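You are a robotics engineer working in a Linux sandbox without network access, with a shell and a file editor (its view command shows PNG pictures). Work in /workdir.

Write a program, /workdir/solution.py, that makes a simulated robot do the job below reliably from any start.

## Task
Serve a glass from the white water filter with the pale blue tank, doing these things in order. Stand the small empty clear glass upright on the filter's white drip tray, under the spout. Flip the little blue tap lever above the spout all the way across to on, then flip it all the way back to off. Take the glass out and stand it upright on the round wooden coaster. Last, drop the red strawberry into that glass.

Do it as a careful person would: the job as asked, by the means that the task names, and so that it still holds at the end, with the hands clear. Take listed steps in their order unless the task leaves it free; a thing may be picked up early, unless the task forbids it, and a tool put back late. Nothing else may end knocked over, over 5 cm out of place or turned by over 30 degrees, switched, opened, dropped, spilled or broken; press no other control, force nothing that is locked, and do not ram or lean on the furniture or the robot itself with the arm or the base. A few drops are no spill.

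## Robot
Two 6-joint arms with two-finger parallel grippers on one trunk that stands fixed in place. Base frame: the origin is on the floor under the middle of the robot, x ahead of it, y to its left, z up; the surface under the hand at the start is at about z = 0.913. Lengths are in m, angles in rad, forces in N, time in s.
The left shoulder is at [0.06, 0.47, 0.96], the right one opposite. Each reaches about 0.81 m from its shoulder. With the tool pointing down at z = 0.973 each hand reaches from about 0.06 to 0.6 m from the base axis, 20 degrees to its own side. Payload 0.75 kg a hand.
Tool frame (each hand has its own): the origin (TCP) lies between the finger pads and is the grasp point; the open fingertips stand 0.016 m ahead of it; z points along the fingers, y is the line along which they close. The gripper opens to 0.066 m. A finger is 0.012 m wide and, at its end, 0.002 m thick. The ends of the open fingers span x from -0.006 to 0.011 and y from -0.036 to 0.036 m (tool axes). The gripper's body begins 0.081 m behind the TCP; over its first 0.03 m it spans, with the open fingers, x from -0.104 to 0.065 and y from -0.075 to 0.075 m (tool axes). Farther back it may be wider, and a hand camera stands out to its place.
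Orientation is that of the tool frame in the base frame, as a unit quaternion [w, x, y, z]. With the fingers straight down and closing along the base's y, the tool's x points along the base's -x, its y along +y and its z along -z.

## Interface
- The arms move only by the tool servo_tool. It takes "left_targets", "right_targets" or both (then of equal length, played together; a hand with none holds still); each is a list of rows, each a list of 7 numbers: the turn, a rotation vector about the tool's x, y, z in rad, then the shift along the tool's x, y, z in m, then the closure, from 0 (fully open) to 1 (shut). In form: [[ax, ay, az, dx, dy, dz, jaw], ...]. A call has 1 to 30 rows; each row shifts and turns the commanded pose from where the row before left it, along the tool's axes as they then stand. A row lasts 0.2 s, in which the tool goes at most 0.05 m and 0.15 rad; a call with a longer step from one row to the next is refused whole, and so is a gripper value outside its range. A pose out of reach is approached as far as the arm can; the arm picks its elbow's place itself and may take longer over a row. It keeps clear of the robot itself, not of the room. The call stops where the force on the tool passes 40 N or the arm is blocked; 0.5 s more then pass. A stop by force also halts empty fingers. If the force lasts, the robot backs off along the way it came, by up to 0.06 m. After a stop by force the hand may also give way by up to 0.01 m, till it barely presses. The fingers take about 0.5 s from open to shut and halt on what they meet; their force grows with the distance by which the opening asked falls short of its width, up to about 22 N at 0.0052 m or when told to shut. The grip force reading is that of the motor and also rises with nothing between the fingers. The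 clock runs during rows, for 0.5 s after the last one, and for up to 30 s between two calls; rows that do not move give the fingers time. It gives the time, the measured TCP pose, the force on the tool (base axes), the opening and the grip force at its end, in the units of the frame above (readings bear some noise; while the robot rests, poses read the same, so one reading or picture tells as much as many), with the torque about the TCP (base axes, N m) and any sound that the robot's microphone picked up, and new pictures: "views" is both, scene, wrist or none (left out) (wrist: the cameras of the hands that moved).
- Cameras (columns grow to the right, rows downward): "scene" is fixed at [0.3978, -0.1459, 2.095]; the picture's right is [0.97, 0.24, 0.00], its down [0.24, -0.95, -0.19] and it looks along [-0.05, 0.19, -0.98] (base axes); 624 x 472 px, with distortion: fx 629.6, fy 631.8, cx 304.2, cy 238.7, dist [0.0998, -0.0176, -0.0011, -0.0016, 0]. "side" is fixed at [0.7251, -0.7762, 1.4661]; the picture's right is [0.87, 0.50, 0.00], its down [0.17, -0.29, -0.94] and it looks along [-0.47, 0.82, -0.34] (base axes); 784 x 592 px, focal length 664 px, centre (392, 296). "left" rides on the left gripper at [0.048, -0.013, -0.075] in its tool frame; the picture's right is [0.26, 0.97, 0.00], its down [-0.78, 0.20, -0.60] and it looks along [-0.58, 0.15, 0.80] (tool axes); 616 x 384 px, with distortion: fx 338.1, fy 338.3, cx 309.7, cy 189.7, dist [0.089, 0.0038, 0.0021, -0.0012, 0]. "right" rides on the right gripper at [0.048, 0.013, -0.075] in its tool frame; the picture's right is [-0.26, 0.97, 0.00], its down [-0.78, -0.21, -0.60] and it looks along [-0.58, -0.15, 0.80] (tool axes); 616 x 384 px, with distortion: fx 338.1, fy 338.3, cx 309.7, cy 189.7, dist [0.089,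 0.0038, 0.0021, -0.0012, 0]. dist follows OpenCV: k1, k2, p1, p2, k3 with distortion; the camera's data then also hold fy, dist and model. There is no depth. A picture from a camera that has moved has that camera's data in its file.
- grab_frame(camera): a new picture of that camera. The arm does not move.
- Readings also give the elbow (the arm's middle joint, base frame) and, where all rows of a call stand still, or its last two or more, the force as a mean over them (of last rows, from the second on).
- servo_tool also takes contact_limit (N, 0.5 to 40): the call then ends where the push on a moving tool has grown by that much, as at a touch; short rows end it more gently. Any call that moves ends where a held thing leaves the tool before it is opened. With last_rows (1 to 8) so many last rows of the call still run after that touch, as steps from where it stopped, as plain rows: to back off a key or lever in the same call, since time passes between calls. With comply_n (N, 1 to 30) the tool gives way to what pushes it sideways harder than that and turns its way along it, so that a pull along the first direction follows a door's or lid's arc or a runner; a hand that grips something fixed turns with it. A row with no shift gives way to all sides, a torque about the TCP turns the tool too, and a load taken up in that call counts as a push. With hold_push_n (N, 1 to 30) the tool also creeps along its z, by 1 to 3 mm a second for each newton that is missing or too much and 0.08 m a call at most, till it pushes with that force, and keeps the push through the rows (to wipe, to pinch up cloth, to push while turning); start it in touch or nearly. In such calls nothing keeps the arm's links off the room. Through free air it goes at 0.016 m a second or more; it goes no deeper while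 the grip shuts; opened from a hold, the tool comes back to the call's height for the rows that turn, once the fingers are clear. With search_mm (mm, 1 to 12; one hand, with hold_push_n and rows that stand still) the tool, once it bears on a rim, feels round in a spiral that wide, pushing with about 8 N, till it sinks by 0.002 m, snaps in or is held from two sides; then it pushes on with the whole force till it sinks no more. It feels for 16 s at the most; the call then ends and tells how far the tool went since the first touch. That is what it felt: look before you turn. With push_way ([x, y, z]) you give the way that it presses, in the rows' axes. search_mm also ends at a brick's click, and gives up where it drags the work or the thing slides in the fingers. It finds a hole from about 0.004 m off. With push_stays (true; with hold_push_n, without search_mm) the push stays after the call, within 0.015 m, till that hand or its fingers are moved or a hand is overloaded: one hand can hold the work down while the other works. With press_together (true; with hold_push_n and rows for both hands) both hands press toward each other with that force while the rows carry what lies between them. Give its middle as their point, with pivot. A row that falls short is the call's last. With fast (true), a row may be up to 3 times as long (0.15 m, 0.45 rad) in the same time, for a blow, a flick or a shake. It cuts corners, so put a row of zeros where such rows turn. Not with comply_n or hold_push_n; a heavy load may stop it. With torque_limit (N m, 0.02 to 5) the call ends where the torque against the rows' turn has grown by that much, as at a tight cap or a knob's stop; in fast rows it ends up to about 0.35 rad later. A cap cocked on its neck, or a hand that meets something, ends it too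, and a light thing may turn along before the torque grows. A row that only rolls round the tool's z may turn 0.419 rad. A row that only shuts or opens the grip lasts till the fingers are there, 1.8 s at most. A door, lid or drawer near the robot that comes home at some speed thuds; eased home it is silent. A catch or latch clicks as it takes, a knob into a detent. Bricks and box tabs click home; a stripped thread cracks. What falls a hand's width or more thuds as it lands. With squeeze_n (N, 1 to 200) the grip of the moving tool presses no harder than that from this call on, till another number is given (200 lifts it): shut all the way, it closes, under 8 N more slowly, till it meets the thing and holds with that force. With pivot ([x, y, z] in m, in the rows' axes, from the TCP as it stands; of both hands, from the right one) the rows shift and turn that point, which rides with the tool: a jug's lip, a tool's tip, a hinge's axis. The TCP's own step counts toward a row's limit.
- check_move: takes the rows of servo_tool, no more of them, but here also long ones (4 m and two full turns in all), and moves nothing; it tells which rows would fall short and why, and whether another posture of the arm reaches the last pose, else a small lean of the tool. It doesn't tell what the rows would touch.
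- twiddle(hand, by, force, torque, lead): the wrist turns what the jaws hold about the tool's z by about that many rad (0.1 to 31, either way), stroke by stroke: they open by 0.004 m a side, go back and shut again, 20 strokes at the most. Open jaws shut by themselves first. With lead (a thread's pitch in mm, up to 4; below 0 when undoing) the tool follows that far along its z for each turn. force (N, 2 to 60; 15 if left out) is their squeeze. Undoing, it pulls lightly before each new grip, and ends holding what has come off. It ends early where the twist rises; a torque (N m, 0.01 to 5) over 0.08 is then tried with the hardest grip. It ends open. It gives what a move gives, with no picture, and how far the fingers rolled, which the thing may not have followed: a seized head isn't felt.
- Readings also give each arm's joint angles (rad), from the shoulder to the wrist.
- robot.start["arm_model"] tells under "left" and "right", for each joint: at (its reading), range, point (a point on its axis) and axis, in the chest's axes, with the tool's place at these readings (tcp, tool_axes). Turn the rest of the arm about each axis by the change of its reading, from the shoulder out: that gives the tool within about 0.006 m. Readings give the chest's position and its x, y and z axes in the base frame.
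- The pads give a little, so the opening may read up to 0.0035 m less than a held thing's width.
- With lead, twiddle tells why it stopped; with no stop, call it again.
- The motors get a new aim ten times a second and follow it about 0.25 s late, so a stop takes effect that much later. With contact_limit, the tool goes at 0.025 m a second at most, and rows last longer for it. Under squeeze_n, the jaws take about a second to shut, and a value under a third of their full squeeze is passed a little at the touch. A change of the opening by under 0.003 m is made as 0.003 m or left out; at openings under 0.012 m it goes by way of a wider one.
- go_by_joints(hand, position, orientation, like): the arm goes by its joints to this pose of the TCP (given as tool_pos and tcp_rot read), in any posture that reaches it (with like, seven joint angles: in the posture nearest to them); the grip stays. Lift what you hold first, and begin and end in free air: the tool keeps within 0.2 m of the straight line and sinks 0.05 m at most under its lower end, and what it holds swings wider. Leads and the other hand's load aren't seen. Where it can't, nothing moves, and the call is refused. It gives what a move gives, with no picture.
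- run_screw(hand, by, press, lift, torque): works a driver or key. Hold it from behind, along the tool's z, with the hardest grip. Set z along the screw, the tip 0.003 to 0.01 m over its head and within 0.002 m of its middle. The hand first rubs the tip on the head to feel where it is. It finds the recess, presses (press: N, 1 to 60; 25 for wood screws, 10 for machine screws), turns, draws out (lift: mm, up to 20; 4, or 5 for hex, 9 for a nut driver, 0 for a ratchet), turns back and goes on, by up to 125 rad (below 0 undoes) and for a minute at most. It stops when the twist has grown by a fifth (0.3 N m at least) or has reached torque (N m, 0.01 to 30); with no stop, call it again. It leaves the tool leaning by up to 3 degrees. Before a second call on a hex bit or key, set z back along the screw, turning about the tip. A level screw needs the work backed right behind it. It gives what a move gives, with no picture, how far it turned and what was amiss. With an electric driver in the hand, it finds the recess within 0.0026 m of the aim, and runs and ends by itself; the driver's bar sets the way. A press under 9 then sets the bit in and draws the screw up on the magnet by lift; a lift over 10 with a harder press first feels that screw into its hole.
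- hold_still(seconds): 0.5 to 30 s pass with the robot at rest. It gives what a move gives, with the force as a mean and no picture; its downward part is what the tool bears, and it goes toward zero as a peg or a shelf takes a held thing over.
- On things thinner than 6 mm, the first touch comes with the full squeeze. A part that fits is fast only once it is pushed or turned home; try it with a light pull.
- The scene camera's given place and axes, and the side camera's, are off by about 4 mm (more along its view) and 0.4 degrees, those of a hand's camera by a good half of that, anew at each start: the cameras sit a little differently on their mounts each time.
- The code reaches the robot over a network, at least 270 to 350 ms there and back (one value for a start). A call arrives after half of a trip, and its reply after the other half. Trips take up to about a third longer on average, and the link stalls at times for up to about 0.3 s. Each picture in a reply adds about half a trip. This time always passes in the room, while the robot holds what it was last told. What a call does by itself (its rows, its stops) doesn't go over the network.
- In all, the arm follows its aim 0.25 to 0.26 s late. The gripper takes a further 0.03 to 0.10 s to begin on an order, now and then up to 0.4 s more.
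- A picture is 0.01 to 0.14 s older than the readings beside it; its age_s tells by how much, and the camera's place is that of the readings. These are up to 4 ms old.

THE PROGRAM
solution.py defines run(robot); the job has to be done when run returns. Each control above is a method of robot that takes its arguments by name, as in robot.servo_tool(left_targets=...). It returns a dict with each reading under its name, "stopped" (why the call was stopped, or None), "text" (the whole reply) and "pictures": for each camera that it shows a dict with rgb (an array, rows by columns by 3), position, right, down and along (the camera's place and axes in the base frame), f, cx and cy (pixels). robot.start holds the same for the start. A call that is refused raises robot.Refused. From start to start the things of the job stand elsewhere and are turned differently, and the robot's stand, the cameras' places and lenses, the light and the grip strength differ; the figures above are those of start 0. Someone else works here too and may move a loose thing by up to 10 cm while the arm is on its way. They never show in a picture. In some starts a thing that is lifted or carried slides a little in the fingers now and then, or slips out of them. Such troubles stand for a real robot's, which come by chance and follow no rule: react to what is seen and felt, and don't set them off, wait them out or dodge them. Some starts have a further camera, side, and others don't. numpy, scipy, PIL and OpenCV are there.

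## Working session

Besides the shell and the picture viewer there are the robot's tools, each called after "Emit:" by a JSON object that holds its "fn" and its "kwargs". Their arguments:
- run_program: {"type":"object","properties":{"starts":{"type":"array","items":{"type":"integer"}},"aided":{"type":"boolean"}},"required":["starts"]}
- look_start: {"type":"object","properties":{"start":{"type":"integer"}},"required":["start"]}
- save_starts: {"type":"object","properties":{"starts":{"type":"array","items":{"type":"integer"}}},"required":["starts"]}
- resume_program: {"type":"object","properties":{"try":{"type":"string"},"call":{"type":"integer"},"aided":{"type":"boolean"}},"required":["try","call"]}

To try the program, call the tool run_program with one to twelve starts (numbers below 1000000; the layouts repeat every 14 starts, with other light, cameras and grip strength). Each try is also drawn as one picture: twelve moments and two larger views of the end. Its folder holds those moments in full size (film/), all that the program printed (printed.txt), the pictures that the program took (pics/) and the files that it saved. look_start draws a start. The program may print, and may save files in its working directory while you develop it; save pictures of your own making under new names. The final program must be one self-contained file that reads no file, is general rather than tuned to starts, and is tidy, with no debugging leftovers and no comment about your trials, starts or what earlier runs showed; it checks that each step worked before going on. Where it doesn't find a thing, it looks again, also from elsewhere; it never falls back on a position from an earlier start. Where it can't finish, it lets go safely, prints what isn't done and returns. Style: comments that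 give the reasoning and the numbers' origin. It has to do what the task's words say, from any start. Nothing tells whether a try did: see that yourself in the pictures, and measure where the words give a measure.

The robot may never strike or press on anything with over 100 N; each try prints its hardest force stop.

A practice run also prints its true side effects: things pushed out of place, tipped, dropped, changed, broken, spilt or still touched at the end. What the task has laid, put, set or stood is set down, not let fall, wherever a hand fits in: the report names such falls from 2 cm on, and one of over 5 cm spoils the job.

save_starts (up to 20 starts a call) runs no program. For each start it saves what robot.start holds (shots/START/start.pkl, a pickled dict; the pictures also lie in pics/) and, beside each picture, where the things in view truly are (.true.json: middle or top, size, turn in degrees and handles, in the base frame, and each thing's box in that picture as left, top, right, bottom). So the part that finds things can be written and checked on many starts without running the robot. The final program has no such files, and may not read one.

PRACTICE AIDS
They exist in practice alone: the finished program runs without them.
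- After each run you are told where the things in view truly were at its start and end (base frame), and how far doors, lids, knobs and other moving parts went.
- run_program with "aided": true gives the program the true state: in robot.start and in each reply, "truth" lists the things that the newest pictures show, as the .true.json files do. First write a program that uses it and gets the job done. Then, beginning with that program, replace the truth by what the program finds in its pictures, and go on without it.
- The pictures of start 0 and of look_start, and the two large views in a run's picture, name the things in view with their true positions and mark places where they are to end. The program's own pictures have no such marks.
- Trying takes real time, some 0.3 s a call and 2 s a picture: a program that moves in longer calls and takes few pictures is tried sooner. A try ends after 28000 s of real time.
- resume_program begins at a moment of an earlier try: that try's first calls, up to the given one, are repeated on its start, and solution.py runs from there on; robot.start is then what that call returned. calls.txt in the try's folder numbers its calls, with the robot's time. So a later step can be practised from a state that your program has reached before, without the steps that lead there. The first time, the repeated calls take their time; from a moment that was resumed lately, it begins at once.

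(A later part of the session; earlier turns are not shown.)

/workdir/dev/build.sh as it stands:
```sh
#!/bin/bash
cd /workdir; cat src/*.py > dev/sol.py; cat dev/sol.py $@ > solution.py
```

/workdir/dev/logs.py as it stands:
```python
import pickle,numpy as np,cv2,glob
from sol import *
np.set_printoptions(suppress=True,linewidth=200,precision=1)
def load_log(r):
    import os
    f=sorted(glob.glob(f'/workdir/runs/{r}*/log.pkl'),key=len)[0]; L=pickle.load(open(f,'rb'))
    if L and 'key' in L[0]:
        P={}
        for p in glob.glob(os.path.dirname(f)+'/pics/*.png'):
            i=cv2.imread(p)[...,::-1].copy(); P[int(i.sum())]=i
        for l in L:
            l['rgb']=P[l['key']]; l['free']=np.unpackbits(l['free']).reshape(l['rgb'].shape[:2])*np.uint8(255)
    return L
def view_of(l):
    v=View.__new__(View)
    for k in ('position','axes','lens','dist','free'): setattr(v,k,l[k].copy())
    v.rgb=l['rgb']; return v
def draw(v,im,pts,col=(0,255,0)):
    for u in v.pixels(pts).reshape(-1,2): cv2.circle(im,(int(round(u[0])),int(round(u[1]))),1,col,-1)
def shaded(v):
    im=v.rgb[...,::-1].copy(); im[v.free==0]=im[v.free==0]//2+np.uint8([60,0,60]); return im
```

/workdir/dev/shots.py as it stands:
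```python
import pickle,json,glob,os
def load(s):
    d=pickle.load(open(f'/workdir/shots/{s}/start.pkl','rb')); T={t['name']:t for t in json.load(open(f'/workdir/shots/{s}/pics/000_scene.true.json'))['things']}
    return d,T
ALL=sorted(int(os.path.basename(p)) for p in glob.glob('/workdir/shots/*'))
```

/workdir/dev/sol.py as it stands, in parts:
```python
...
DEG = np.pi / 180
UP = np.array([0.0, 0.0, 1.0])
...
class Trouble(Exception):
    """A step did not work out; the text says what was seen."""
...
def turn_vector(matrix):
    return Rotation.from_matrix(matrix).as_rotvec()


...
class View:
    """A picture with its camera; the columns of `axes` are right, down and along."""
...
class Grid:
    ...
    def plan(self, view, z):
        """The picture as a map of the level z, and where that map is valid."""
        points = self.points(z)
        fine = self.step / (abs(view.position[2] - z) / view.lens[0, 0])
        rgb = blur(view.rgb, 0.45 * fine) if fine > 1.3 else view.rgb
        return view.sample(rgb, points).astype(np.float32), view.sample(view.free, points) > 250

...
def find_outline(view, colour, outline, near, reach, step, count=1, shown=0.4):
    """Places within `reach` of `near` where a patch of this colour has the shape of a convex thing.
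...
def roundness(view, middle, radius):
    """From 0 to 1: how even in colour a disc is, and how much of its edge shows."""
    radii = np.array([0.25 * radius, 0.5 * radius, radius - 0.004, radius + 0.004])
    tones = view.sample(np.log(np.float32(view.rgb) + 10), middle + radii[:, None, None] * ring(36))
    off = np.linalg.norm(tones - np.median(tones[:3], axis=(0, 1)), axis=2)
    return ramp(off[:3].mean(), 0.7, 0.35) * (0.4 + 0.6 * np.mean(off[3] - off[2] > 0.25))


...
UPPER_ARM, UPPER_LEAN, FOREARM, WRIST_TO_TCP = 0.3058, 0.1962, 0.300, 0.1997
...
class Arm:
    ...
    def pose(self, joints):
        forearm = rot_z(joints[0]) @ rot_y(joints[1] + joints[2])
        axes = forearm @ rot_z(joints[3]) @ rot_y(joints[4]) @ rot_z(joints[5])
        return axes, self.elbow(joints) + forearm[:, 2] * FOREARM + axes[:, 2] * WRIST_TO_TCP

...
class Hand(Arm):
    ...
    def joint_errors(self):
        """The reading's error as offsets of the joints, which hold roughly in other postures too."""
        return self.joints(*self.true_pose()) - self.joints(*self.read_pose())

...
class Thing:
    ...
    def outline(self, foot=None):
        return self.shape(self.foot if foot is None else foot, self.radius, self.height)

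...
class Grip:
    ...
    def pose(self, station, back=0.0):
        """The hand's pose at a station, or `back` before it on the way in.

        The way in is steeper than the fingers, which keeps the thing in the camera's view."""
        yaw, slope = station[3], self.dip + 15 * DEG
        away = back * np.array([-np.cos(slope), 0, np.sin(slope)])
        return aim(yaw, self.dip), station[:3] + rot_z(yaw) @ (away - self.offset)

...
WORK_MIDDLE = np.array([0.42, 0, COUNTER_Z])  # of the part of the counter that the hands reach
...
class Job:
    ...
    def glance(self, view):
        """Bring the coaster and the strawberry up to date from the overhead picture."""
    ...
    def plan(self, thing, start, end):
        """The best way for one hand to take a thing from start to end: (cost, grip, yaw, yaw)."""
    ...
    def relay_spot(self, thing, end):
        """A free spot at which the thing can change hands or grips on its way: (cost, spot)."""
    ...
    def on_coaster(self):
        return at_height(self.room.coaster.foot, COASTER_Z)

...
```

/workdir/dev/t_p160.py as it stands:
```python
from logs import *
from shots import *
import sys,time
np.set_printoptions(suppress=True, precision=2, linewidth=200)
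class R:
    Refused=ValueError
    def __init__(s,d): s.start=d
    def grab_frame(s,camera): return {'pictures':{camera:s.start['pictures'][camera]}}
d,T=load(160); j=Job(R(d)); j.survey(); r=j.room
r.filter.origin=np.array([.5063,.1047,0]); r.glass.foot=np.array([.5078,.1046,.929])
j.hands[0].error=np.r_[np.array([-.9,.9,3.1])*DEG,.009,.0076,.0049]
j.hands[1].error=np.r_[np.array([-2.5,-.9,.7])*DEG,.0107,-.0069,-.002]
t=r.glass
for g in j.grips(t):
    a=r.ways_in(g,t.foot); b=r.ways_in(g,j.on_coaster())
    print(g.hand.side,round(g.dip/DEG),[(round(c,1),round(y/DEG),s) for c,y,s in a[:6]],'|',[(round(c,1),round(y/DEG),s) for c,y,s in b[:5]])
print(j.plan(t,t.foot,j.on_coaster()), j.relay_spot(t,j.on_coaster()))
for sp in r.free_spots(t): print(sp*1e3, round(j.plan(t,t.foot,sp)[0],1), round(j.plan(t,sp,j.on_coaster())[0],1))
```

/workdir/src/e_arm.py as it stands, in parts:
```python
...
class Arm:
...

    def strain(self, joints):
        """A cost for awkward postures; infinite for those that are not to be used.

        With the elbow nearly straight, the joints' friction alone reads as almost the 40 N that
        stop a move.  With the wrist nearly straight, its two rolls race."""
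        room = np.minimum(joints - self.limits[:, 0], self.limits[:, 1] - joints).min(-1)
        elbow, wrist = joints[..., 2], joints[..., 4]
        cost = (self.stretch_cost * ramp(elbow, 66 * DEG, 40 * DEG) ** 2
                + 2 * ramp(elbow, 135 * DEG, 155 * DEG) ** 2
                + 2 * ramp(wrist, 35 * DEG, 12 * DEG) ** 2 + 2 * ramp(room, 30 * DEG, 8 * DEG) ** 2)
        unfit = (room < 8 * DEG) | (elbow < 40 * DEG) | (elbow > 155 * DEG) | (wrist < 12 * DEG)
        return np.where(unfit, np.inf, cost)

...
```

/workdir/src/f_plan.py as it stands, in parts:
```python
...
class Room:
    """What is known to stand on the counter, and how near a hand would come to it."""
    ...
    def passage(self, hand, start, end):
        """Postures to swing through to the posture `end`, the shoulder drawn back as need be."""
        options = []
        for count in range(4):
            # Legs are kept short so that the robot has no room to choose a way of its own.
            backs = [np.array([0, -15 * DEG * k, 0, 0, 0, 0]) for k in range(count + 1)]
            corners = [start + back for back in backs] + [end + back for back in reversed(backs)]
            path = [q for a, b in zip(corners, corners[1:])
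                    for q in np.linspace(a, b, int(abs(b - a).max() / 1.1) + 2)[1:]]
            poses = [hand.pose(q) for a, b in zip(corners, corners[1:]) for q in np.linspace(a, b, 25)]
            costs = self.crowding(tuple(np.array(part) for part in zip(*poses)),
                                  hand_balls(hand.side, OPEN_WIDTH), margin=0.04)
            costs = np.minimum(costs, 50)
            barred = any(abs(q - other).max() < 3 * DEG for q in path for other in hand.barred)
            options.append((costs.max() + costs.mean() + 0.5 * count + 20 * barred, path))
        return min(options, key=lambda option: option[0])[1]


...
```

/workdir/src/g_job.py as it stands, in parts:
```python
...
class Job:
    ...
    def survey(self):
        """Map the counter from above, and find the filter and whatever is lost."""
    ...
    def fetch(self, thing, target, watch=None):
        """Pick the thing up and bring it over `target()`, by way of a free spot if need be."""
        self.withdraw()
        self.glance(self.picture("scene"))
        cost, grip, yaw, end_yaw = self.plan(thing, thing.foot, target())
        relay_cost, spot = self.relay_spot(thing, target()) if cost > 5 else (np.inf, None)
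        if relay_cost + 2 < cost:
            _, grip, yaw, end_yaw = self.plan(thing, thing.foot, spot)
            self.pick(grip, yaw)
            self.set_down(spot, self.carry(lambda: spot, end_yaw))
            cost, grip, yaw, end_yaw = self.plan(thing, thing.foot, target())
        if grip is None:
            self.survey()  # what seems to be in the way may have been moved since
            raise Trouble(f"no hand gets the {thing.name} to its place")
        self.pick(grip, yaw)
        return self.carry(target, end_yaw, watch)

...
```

```bash
cd /workdir/dev && ls ../runs/039_start160/pics | grep scene; cat ../runs/039_start160/pics/088_scene.json | head -c 600; cat > t_p160b.py <<'E'
exec(open('t_p160.py').read().split("t=r.glass")[0])
import json
for n in (87,88,94):
    f=f'/workdir/runs/039_start160/pics/{n:03d}_scene'
    pic=dict(d['pictures']['scene']); pic['rgb']=cv2.imread(f+'.png')[...,::-1].copy()
    v=View(pic)
    for thing in (r.coaster,r.berry):
        places = find_outline(v, thing.colour, thing.outline(WORK_MIDDLE), WORK_MIDDLE, 0.55, 0.002, 4)
        print(n,thing.name,[(round(s,2),round(float(roundness(v, foot + UP * thing.height / 2, thing.radius)),2),foot[:2]*1e3) for s,foot in places])
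    j.glance(v); print(r.coaster.foot,r.berry.foot)
L=load_log('039_start160'); l=L[-1]; print({k:l[k] for k in ('filter','glass','coaster','berry')})
E
python3 t_p160b.py
```

```text
000_scene.json
000_scene.png
001_scene.json
001_scene.png
002_scene.json
002_scene.png
016_scene.json
016_scene.png
087_scene.json
087_scene.png
088_scene.json
088_scene.png
089_scene.json
089_scene.png
090_scene.json
090_scene.png
091_scene.json
091_scene.png
092_scene.json
092_scene.png
093_scene.json
093_scene.png
094_scene.json
094_scene.png
{"position": [0.1843, 0.0071, 2.0981], "right": [-0.3691, -0.9294, 0.0], "down": [-0.9021, 0.3582, -0.2407], "along": [0.2237, -0.0889, -0.9706], "f": 629.6, "cx": 304.2, "cy": 238.7, "fy": 631.8, "dist": [0.0998, -0.0176, -0.0011, -0.0016, 0], "model": "radial", "age_s": 0.085}87 coaster [(0.68, 1.0, array([ 356., -296.])), (0.58, 0.0, array([212., 418.])), (0.48, 0.52, array([ 226., -474.])), (0.47, 0.0, array([210., 352.]))]
87 strawberry [(0.78, 0.95, array([394.,  -4.])), (0.55, 0.11, array([694., 294.])), (0.49, 0.77, array([ 914., -240.])), (0.47, 0.67, array([ 936., -190.]))]
[ 0.35 -0.3   0.91] [ 0.39 -0.    0.91]
88 coaster [(0.68, 1.0, array([ 356., -296.])), (0.59, 0.0, array([212., 420.])), (0.48, 0.52, array([ 226., -474.])), (0.46, 0.0, array([210., 354.]))]
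88 strawberry [(0.78, 0.97, array([394.,  -4.])), (0.55, 0.0, array([694., 292.])), (0.49, 0.77, array([ 914., -240.])), (0.47, 0.63, array([ 920., -188.]))]
[ 0.35 -0.3   0.91] [ 0.39 -0.    0.91]
94 coaster [(0.68, 1.0, array([ 356., -296.])), (0.58, 0.0, array([212., 420.])), (0.47, 0.52, array([ 226., -474.])), (0.47, 0.0, array([210., 352.]))]
94 strawberry [(0.77, 0.95, array([394.,  -4.])), (0.56, 0.08, array([694., 294.])), (0.49, 0.73, array([ 914., -240.])), (0.48, 0.58, array([ 920., -188.]))]
[ 0.35 -0.3   0.91] [ 0.39 -0.    0.91]
{'filter': (array([0.51, 0.1 , 0.  ]), np.float64(0.0004012760552814725)), 'glass': array([0.51, 0.1 , 0.93]), 'coaster': array([ 0.36, -0.3 ,  0.91]), 'berry': array([ 0.39, -0.  ,  0.91])}
```

```bash
cd /workdir/dev && grep -n swing ../runs/039_start160/trace.txt | head -22; cat > t_p160c.py <<'E'
exec(open('t_p160.py').read().split("t=r.glass")[0])
import re
h=j.hands[1]
Q=[np.array(list(map(int,re.findall(r'-?\d+',l))))*DEG for l in open('../runs/039_start160/trace.txt') if l.startswith('  swing r')]
state={}
h.read_pose=lambda: h.pose(state['q'])
k=[i for i,q in enumerate(Q) if q[1]>0][0]
state['q']=Q[k]
for q in Q[k+1:]:
    axes,position=h.pose(q); ta,tp=h.pose(q+h.joint_errors()); state['q']=q
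    h.error=np.r_[turn_vector(axes.T@ta),tp-position]
    print(np.round(q/DEG), 'wrist out',round(UPPER_ARM*np.sin(q[1]+UPPER_LEAN)+FOREARM*np.sin(q[1]+q[2]),3), h.error[:3]/DEG,h.error[3:]*1e3)
t=r.glass
print(j.plan(t,t.foot,j.on_coaster())[0], j.relay_spot(t,j.on_coaster()))
E
python3 t_p160c.py
```

```text
3:  swing r [  0 -34  91   0 109   0]
4:  swing r [  0 -49  91   0 109   0]
5:  swing r [ 34 -29  83 -28  97 -43]
6:  swing r [ 68 -10  76 -55  85 -87]
7:  swing r [ 68   5  76 -55  85 -87]
8:  swing r [ 68  20  76 -55  85 -87]
15:  swing r [ 76   4  67 -56  94 -91]
16:  swing r [ 76 -11  67 -56  94 -91]
17:  swing r [ 76 -26  67 -56  94 -91]
18:  swing r [ 38 -45  79 -28 102 -45]
19:  swing r [  0 -64  91   0 109   0]
20:  swing r [  0 -49  91   0 109   0]
21:  swing r [  0 -34  91   0 109   0]
22:  swing r [  0 -19  91   0 109   0]
23:  swing l [  0 -34  91   0 109   0]
24:  swing l [  0 -49  91   0 109   0]
25:  swing l [-20 -37  87  10  84  48]
26:  swing l [-39 -24  83  20  58  96]
27:  swing l [-59 -12  79  30  33 143]
28:  swing l [-59   3  79  30  33 143]
29:  swing l [-59  18  79  30  33 143]
71:  swing l [-64   7  74  56  73  91]
[ 68.  20.  76. -55.  85. -87.] wrist out 0.457 [-2.54 -1.44  0.75] [11.97 -8.14 -2.9 ]
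[ 76.   4.  67. -56.  94. -91.] wrist out 0.364 [-2.39 -1.01  0.48] [10.02 -4.92 -2.49]
[ 76. -11.  67. -56.  94. -91.] wrist out 0.25 [-2.2  -0.51  0.37] [ 7.12 -3.61 -1.42]
[ 76. -26.  67. -56.  94. -91.] wrist out 0.119 [-1.91 -0.08  0.2 ] [ 3.41 -2.38 -0.25]
[ 38. -45.  79. -28. 102. -45.] wrist out -0.002 [-0.8   0.68  0.15] [-0.87  0.13  3.63]
[  0. -64.  91.   0. 109.   0.] wrist out -0.107 [-1.14 -0.05  2.34] [-3.1   8.    6.84]
[  0. -49.  91.   0. 109.   0.] wrist out 0.013 [16.47  2.1  -8.01] [ -4.93 -57.49  12.87]
[  0. -34.  91.   0. 109.   0.] wrist out 0.133 [15.96  2.08 -7.81] [ -1.55 -60.22  13.18]
[  0. -19.  91.   0. 109.   0.] wrist out 0.244 [15.42  2.05 -7.76] [  1.81 -62.5   12.6 ]
inf (np.float64(2.1306511231453884), array([ 0.33, -0.14,  0.91]))
```

```bash
cd /workdir && python3 - <<'E'
p='src/f_plan.py'
s=open(p).read()
old=s[s.index('            # Legs are kept short so'):s.index('            path = [q for a, b in zip(corners')]
new='''            corners = hand.drawn_back(start, count) + hand.drawn_back(end, count)[::-1]
            # Legs are kept short so that the robot has no room to choose a way of its own.
'''
s=s.replace(old,new)
open(p,'w').write(s)
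p='src/e_arm.py'
s=open(p).read()
s=s.replace('''    def strain(self, joints):
''','''    def drawn_back(self, joints, count):
        """The posture, then up to `count` more with the shoulder 15 degrees farther back each.

        They end before the wrist comes over the shoulder, where the waist has no defined angle."""
        postures = [joints - (0, 15 * DEG * k, 0, 0, 0, 0) for k in range(1, count + 1)]
        return [joints] + [q for q in postures
                           if UPPER_ARM * np.sin(q[1] + UPPER_LEAN) + FOREARM * np.sin(q[1] + q[2]) > 0.1]

    def strain(self, joints):
''')
open(p,'w').write(s)
p='src/g_job.py'
s=open(p).read()
s=s.replace('''        if grip is None:
            raise Trouble(f"no hand gets the {thing.name} to its place")
''','''        if grip is None:
            self.survey()  # what seems to be in the way may have been moved since
            raise Trouble(f"no hand gets the {thing.name} to its place")
''')
open(p,'w').write(s)
E
cat > dev/x3.py <<'E'

import random
def _pass(self, hand, start, end):
    count = random.choice([2, 3])
    corners = hand.drawn_back(start, count) + hand.drawn_back(end, count)[::-1]
    return [q for a, b in zip(corners, corners[1:]) for q in np.linspace(a, b, int(abs(b - a).max() / 1.1) + 2)[1:]]
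Room.passage = _pass
E
awk 'length>110' src/*.py; dev/build.sh dev/trace.py dev/x3.py
```

```text
(no output)
```

Emit:
{"fn": "run_program", "kwargs": {"starts": [160,162,163,166], "aided": true}}

```text
start 160: the program ran to its end; ended at 306 s after 158 calls; force stops 0; side effects: none; picture: runs/040_start160/film.png
truly, at the start (base frame, m): juice glass middle [0.465, -0.135, 0.956], turned 67.0 degrees; water filter stand top [0.5, 0.1, 0.929], turned -90.0 degrees; water filter tap middle [0.524, 0.1, 1.094], turned to -0.0 degrees (shut 0.0, open 38.0); coaster middle [0.349, -0.299, 0.916], turned -11.0 degrees; strawberry middle [0.389, -0.009, 0.93], turned 115.0 degrees; lemon half middle [0.4, -0.65, 0.931], turned -90.0 degrees; batter jug middle [0.59, 0.394, 0.973], turned -120.0 degrees; orange half middle [0.4, -0.75, 0.931], turned -90.0 degrees; water pitcher middle [0.614, -0.337, 0.998], turned -110.0 degrees; grounds cup middle [0.62, -0.5, 0.938], turned -90.0 degrees; teaspoon middle [0.608, -0.62, 0.918], turned -82.0 degrees
truly, at the end (base frame, m): juice glass middle [0.351, -0.3, 0.962], turned 87.0 degrees; water filter stand top [0.499, 0.1, 0.929], turned -90.0 degrees; water filter tap middle [0.523, 0.1, 1.094], turned to 0.3 degrees (shut 0.0, open 38.0); coaster middle [0.349, -0.299, 0.916], turned -11.0 degrees; strawberry middle [0.354, -0.303, 0.945], turned 115.0 degrees; lemon half middle [0.4, -0.65, 0.931], turned -90.0 degrees; batter jug middle [0.59, 0.394, 0.973], turned -120.0 degrees; orange half middle [0.4, -0.75, 0.931], turned -90.0 degrees; water pitcher middle [0.614, -0.337, 0.998], turned -110.0 degrees; grounds cup middle [0.62, -0.5, 0.938], turned -90.0 degrees;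 teaspoon middle [0.608, -0.62, 0.918], turned -82.0 degrees
truly, parts that move: water filter tap turns from 0 (shut) to 38 (open) degrees: -0 at the start, -0 to 37.9 on the way, 0.3 at the end; waffle iron switch turns from 0 (shut) to 38 (open) degrees: 0 at the start, 0 to 0 on the way, 0 at the end; waffle iron lid turns from 0 (shut) to 100 (open) degrees: -0 at the start, -0 to -0 on the way, -0 at the end
Trying to stand the glass on the tray: the glass has moved.
Done.

start 162: the program ran to its end; ended at 216 s after 115 calls; force stops 0; side effects: none; picture: runs/040_start162/film.png
truly, at the start (base frame, m): juice glass middle [0.449, -0.009, 0.956], turned 134.0 degrees; water filter stand top [0.5, 0.15, 0.929], turned -90.0 degrees; water filter tap middle [0.524, 0.15, 1.094], turned to -0.0 degrees (shut 0.0, open 38.0); coaster middle [0.327, -0.17, 0.916], turned 110.0 degrees; strawberry middle [0.323, -0.05, 0.93], turned 75.0 degrees; lemon half middle [0.4, -0.6, 0.931], turned -90.0 degrees; orange half middle [0.4, -0.7, 0.931], turned -90.0 degrees; batter jug middle [0.59, 0.444, 0.973], turned -120.0 degrees; grounds cup middle [0.62, -0.45, 0.938], turned -90.0 degrees; teaspoon middle [0.608, -0.57, 0.918], turned -82.0 degrees; water pitcher middle [0.614, -0.287, 0.998], turned -110.0 degrees; orange half middle [0.4, -0.8, 0.931], turned -90.0 degrees
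truly, at the end (base frame, m): juice glass middle [0.326, -0.169, 0.962], turned 113.0 degrees; water filter stand top [0.499, 0.15, 0.929], turned -90.0 degrees; water filter tap middle [0.523, 0.15, 1.094], turned to 0.3 degrees (shut 0.0, open 38.0); coaster middle [0.327, -0.17, 0.916], turned 110.0 degrees; strawberry middle [0.323, -0.163, 0.945], turned 74.0 degrees; lemon half middle [0.4, -0.6, 0.931], turned -90.0 degrees; orange half middle [0.4, -0.7, 0.931], turned -90.0 degrees; batter jug middle [0.59, 0.444, 0.973], turned -120.0 degrees; grounds cup middle [0.62, -0.45, 0.938], turned -90.0 degrees; teaspoon middle [0.608, -0.57, 0.918], turned -82.0 degrees; water pitcher middle [0.614, -0.287, 0.998], turned -110.0 degrees; orange half middle [0.4, -0.8, 0.931], turned -90.0 degrees
truly, parts that move: water filter tap turns from 0 (shut) to 38 (open) degrees: -0 at the start, -0 to 37.9 on the way, 0.3 at the end; waffle iron switch turns from 0 (shut) to 38 (open) degrees: 0 at the start, 0 to 0 on the way, 0 at the end; waffle iron lid turns from 0 (shut) to 100 (open) degrees: -0 at the start, -0 to -0 on the way, -0 at the end
Done.

start 163: the program ran to its end; ended at 286 s after 147 calls; force stops 0; side effects: none; picture: runs/040_start163/film.png
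truly, at the start (base frame, m): juice glass middle [0.577, -0.1, 0.956], turned -78.0 degrees; water filter stand top [0.5, 0.15, 0.929], turned -90.0 degrees; water filter tap middle [0.524, 0.15, 1.094], turned to -0.0 degrees (shut 0.0, open 38.0); coaster middle [0.352, -0.098, 0.916], turned -176.0 degrees; strawberry middle [0.321, 0.045, 0.93], turned -172.0 degrees; lemon half middle [0.4, -0.6, 0.931], turned -90.0 degrees; orange half middle [0.4, -0.7, 0.931], turned -90.0 degrees; batter jug middle [0.59, 0.444, 0.973], turned -120.0 degrees; grounds cup middle [0.62, -0.45, 0.938], turned -90.0 degrees; teaspoon middle [0.608, -0.57, 0.918], turned -82.0 degrees; water pitcher middle [0.614, -0.287, 0.998], turned -110.0 degrees; orange half middle [0.4, -0.8, 0.931], turned -90.0 degrees
truly, at the end (base frame, m): juice glass middle [0.352, -0.097, 0.962], turned -69.0 degrees; water filter stand top [0.5, 0.15, 0.929], turned -90.0 degrees; water filter tap middle [0.524, 0.15, 1.094], turned to -0.0 degrees (shut 0.0, open 38.0); coaster middle [0.352, -0.098, 0.916], turned -176.0 degrees; strawberry middle [0.358, -0.093, 0.945], turned 178.0 degrees; lemon half middle [0.4, -0.6, 0.931], turned -90.0 degrees; orange half middle [0.4, -0.7, 0.931], turned -90.0 degrees; batter jug middle [0.59, 0.444, 0.973], turned -120.0 degrees; grounds cup middle [0.62, -0.45, 0.938], turned -90.0 degrees; teaspoon middle [0.608, -0.57, 0.918], turned -82.0 degrees; water pitcher middle [0.614, -0.287, 0.998], turned -110.0 degrees; orange half middle [0.4, -0.8, 0.931], turned -90.0 degrees
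truly, parts that move: water filter tap turns from 0 (shut) to 38 (open) degrees: -0 at the start, -0 to 37.9 on the way, -0 at the end; soda maker head slides from 0 (shut) to 83 (open) mm: 0 at the start, 0 to 0 on the way, 0 at the end; waffle iron switch turns from 0 (shut) to 38 (open) degrees: 0 at the start, 0 to 0 on the way, 0 at the end; waffle iron lid turns from 0 (shut) to 100 (open) degrees: -0 at the start, -0 to -0 on the way, -0 at the end
Done.

start 166: the program ran to its end; ended at 332 s after 180 calls; force stops 0; side effects: none; picture: runs/040_start166/film.png
truly, at the start (base frame, m): juice glass middle [0.595, -0.131, 0.956], turned -27.0 degrees; water filter stand top [0.55, 0.15, 0.929], turned -90.0 degrees; water filter tap middle [0.574, 0.15, 1.094], turned to -0.0 degrees (shut 0.0, open 38.0); coaster middle [0.374, -0.244, 0.916], turned -145.0 degrees; strawberry middle [0.414, -0.122, 0.93], turned -68.0 degrees; lemon half middle [0.45, -0.6, 0.931], turned -90.0 degrees; orange half middle [0.45, -0.7, 0.931], turned -90.0 degrees; batter jug middle [0.64, 0.444, 0.973], turned -120.0 degrees; grounds cup middle [0.67, -0.45, 0.938], turned -90.0 degrees; orange half middle [0.45, -0.8, 0.931], turned -90.0 degrees; teaspoon middle [0.658, -0.57, 0.918], turned -82.0 degrees; water pitcher middle [0.664, -0.287, 0.998], turned -110.0 degrees
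truly, at the end (base frame, m): juice glass middle [0.377, -0.246, 0.962], turned -29.0 degrees; water filter stand top [0.55, 0.15, 0.929], turned -90.0 degrees; water filter tap middle [0.574, 0.15, 1.094], turned to 0.1 degrees (shut 0.0, open 38.0); coaster middle [0.374, -0.244, 0.916], turned -146.0 degrees; strawberry middle [0.375, -0.248, 0.942], turned -6.0 degrees; lemon half middle [0.45, -0.6, 0.931], turned -90.0 degrees; orange half middle [0.45, -0.7, 0.931], turned -90.0 degrees; batter jug middle [0.64, 0.444, 0.973], turned -120.0 degrees; grounds cup middle [0.67, -0.45, 0.938], turned -90.0 degrees; orange half middle [0.45, -0.8, 0.931], turned -90.0 degrees; teaspoon middle [0.658, -0.57, 0.918], turned -82.0 degrees; water pitcher middle [0.664, -0.287, 0.998], turned -110.0 degrees
truly, parts that move: water filter tap turns from 0 (shut) to 38 (open) degrees: -0 at the start, -0 to 37.8 on the way, 0.1 at the end; soda maker button slides from 0 (shut) to 4 (open) mm: -0 at the start, -0 to -0 on the way, -0 at the end; soda maker head slides from 0 (shut) to 83 (open) mm: 0 at the start, 0 to 0 on the way, 0 at the end; waffle iron switch turns from 0 (shut) to 38 (open) degrees: 0 at the start, 0 to 0 on the way, 0 at the end; waffle iron lid turns from 0 (shut) to 100 (open) degrees: -0 at the start, -0 to -0 on the way, -0 at the end; citrus press lever turns from -75 (shut) to 0 (open) degrees: -75 at the start, -75 to -75 on the way, -75 at the end
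Trying to drop the strawberry into the glass: the strawberry has moved.
Done.
```

```bash
cd /workdir; dev/build.sh && python3 -c "import ast;ast.parse(open('solution.py').read())" && grep -nE 'truth|open\(|pickle|trace|start ?[0-9]|\.json' solution.py; wc -l solution.py; md5sum solution.py; tail -5 solution.py
```

```text
1743 solution.py
5f12d16441bf30c03a02f5d805e60078  solution.py
            job.recover()
            job.park(hand)
        except (Trouble, robot.Refused) as trouble:
            print(f"Trying to clear the {hand.side} hand: {trouble}.")
    print("Not done: " + "; ".join(name for name, _ in steps) + "." if steps else "Done.")
```

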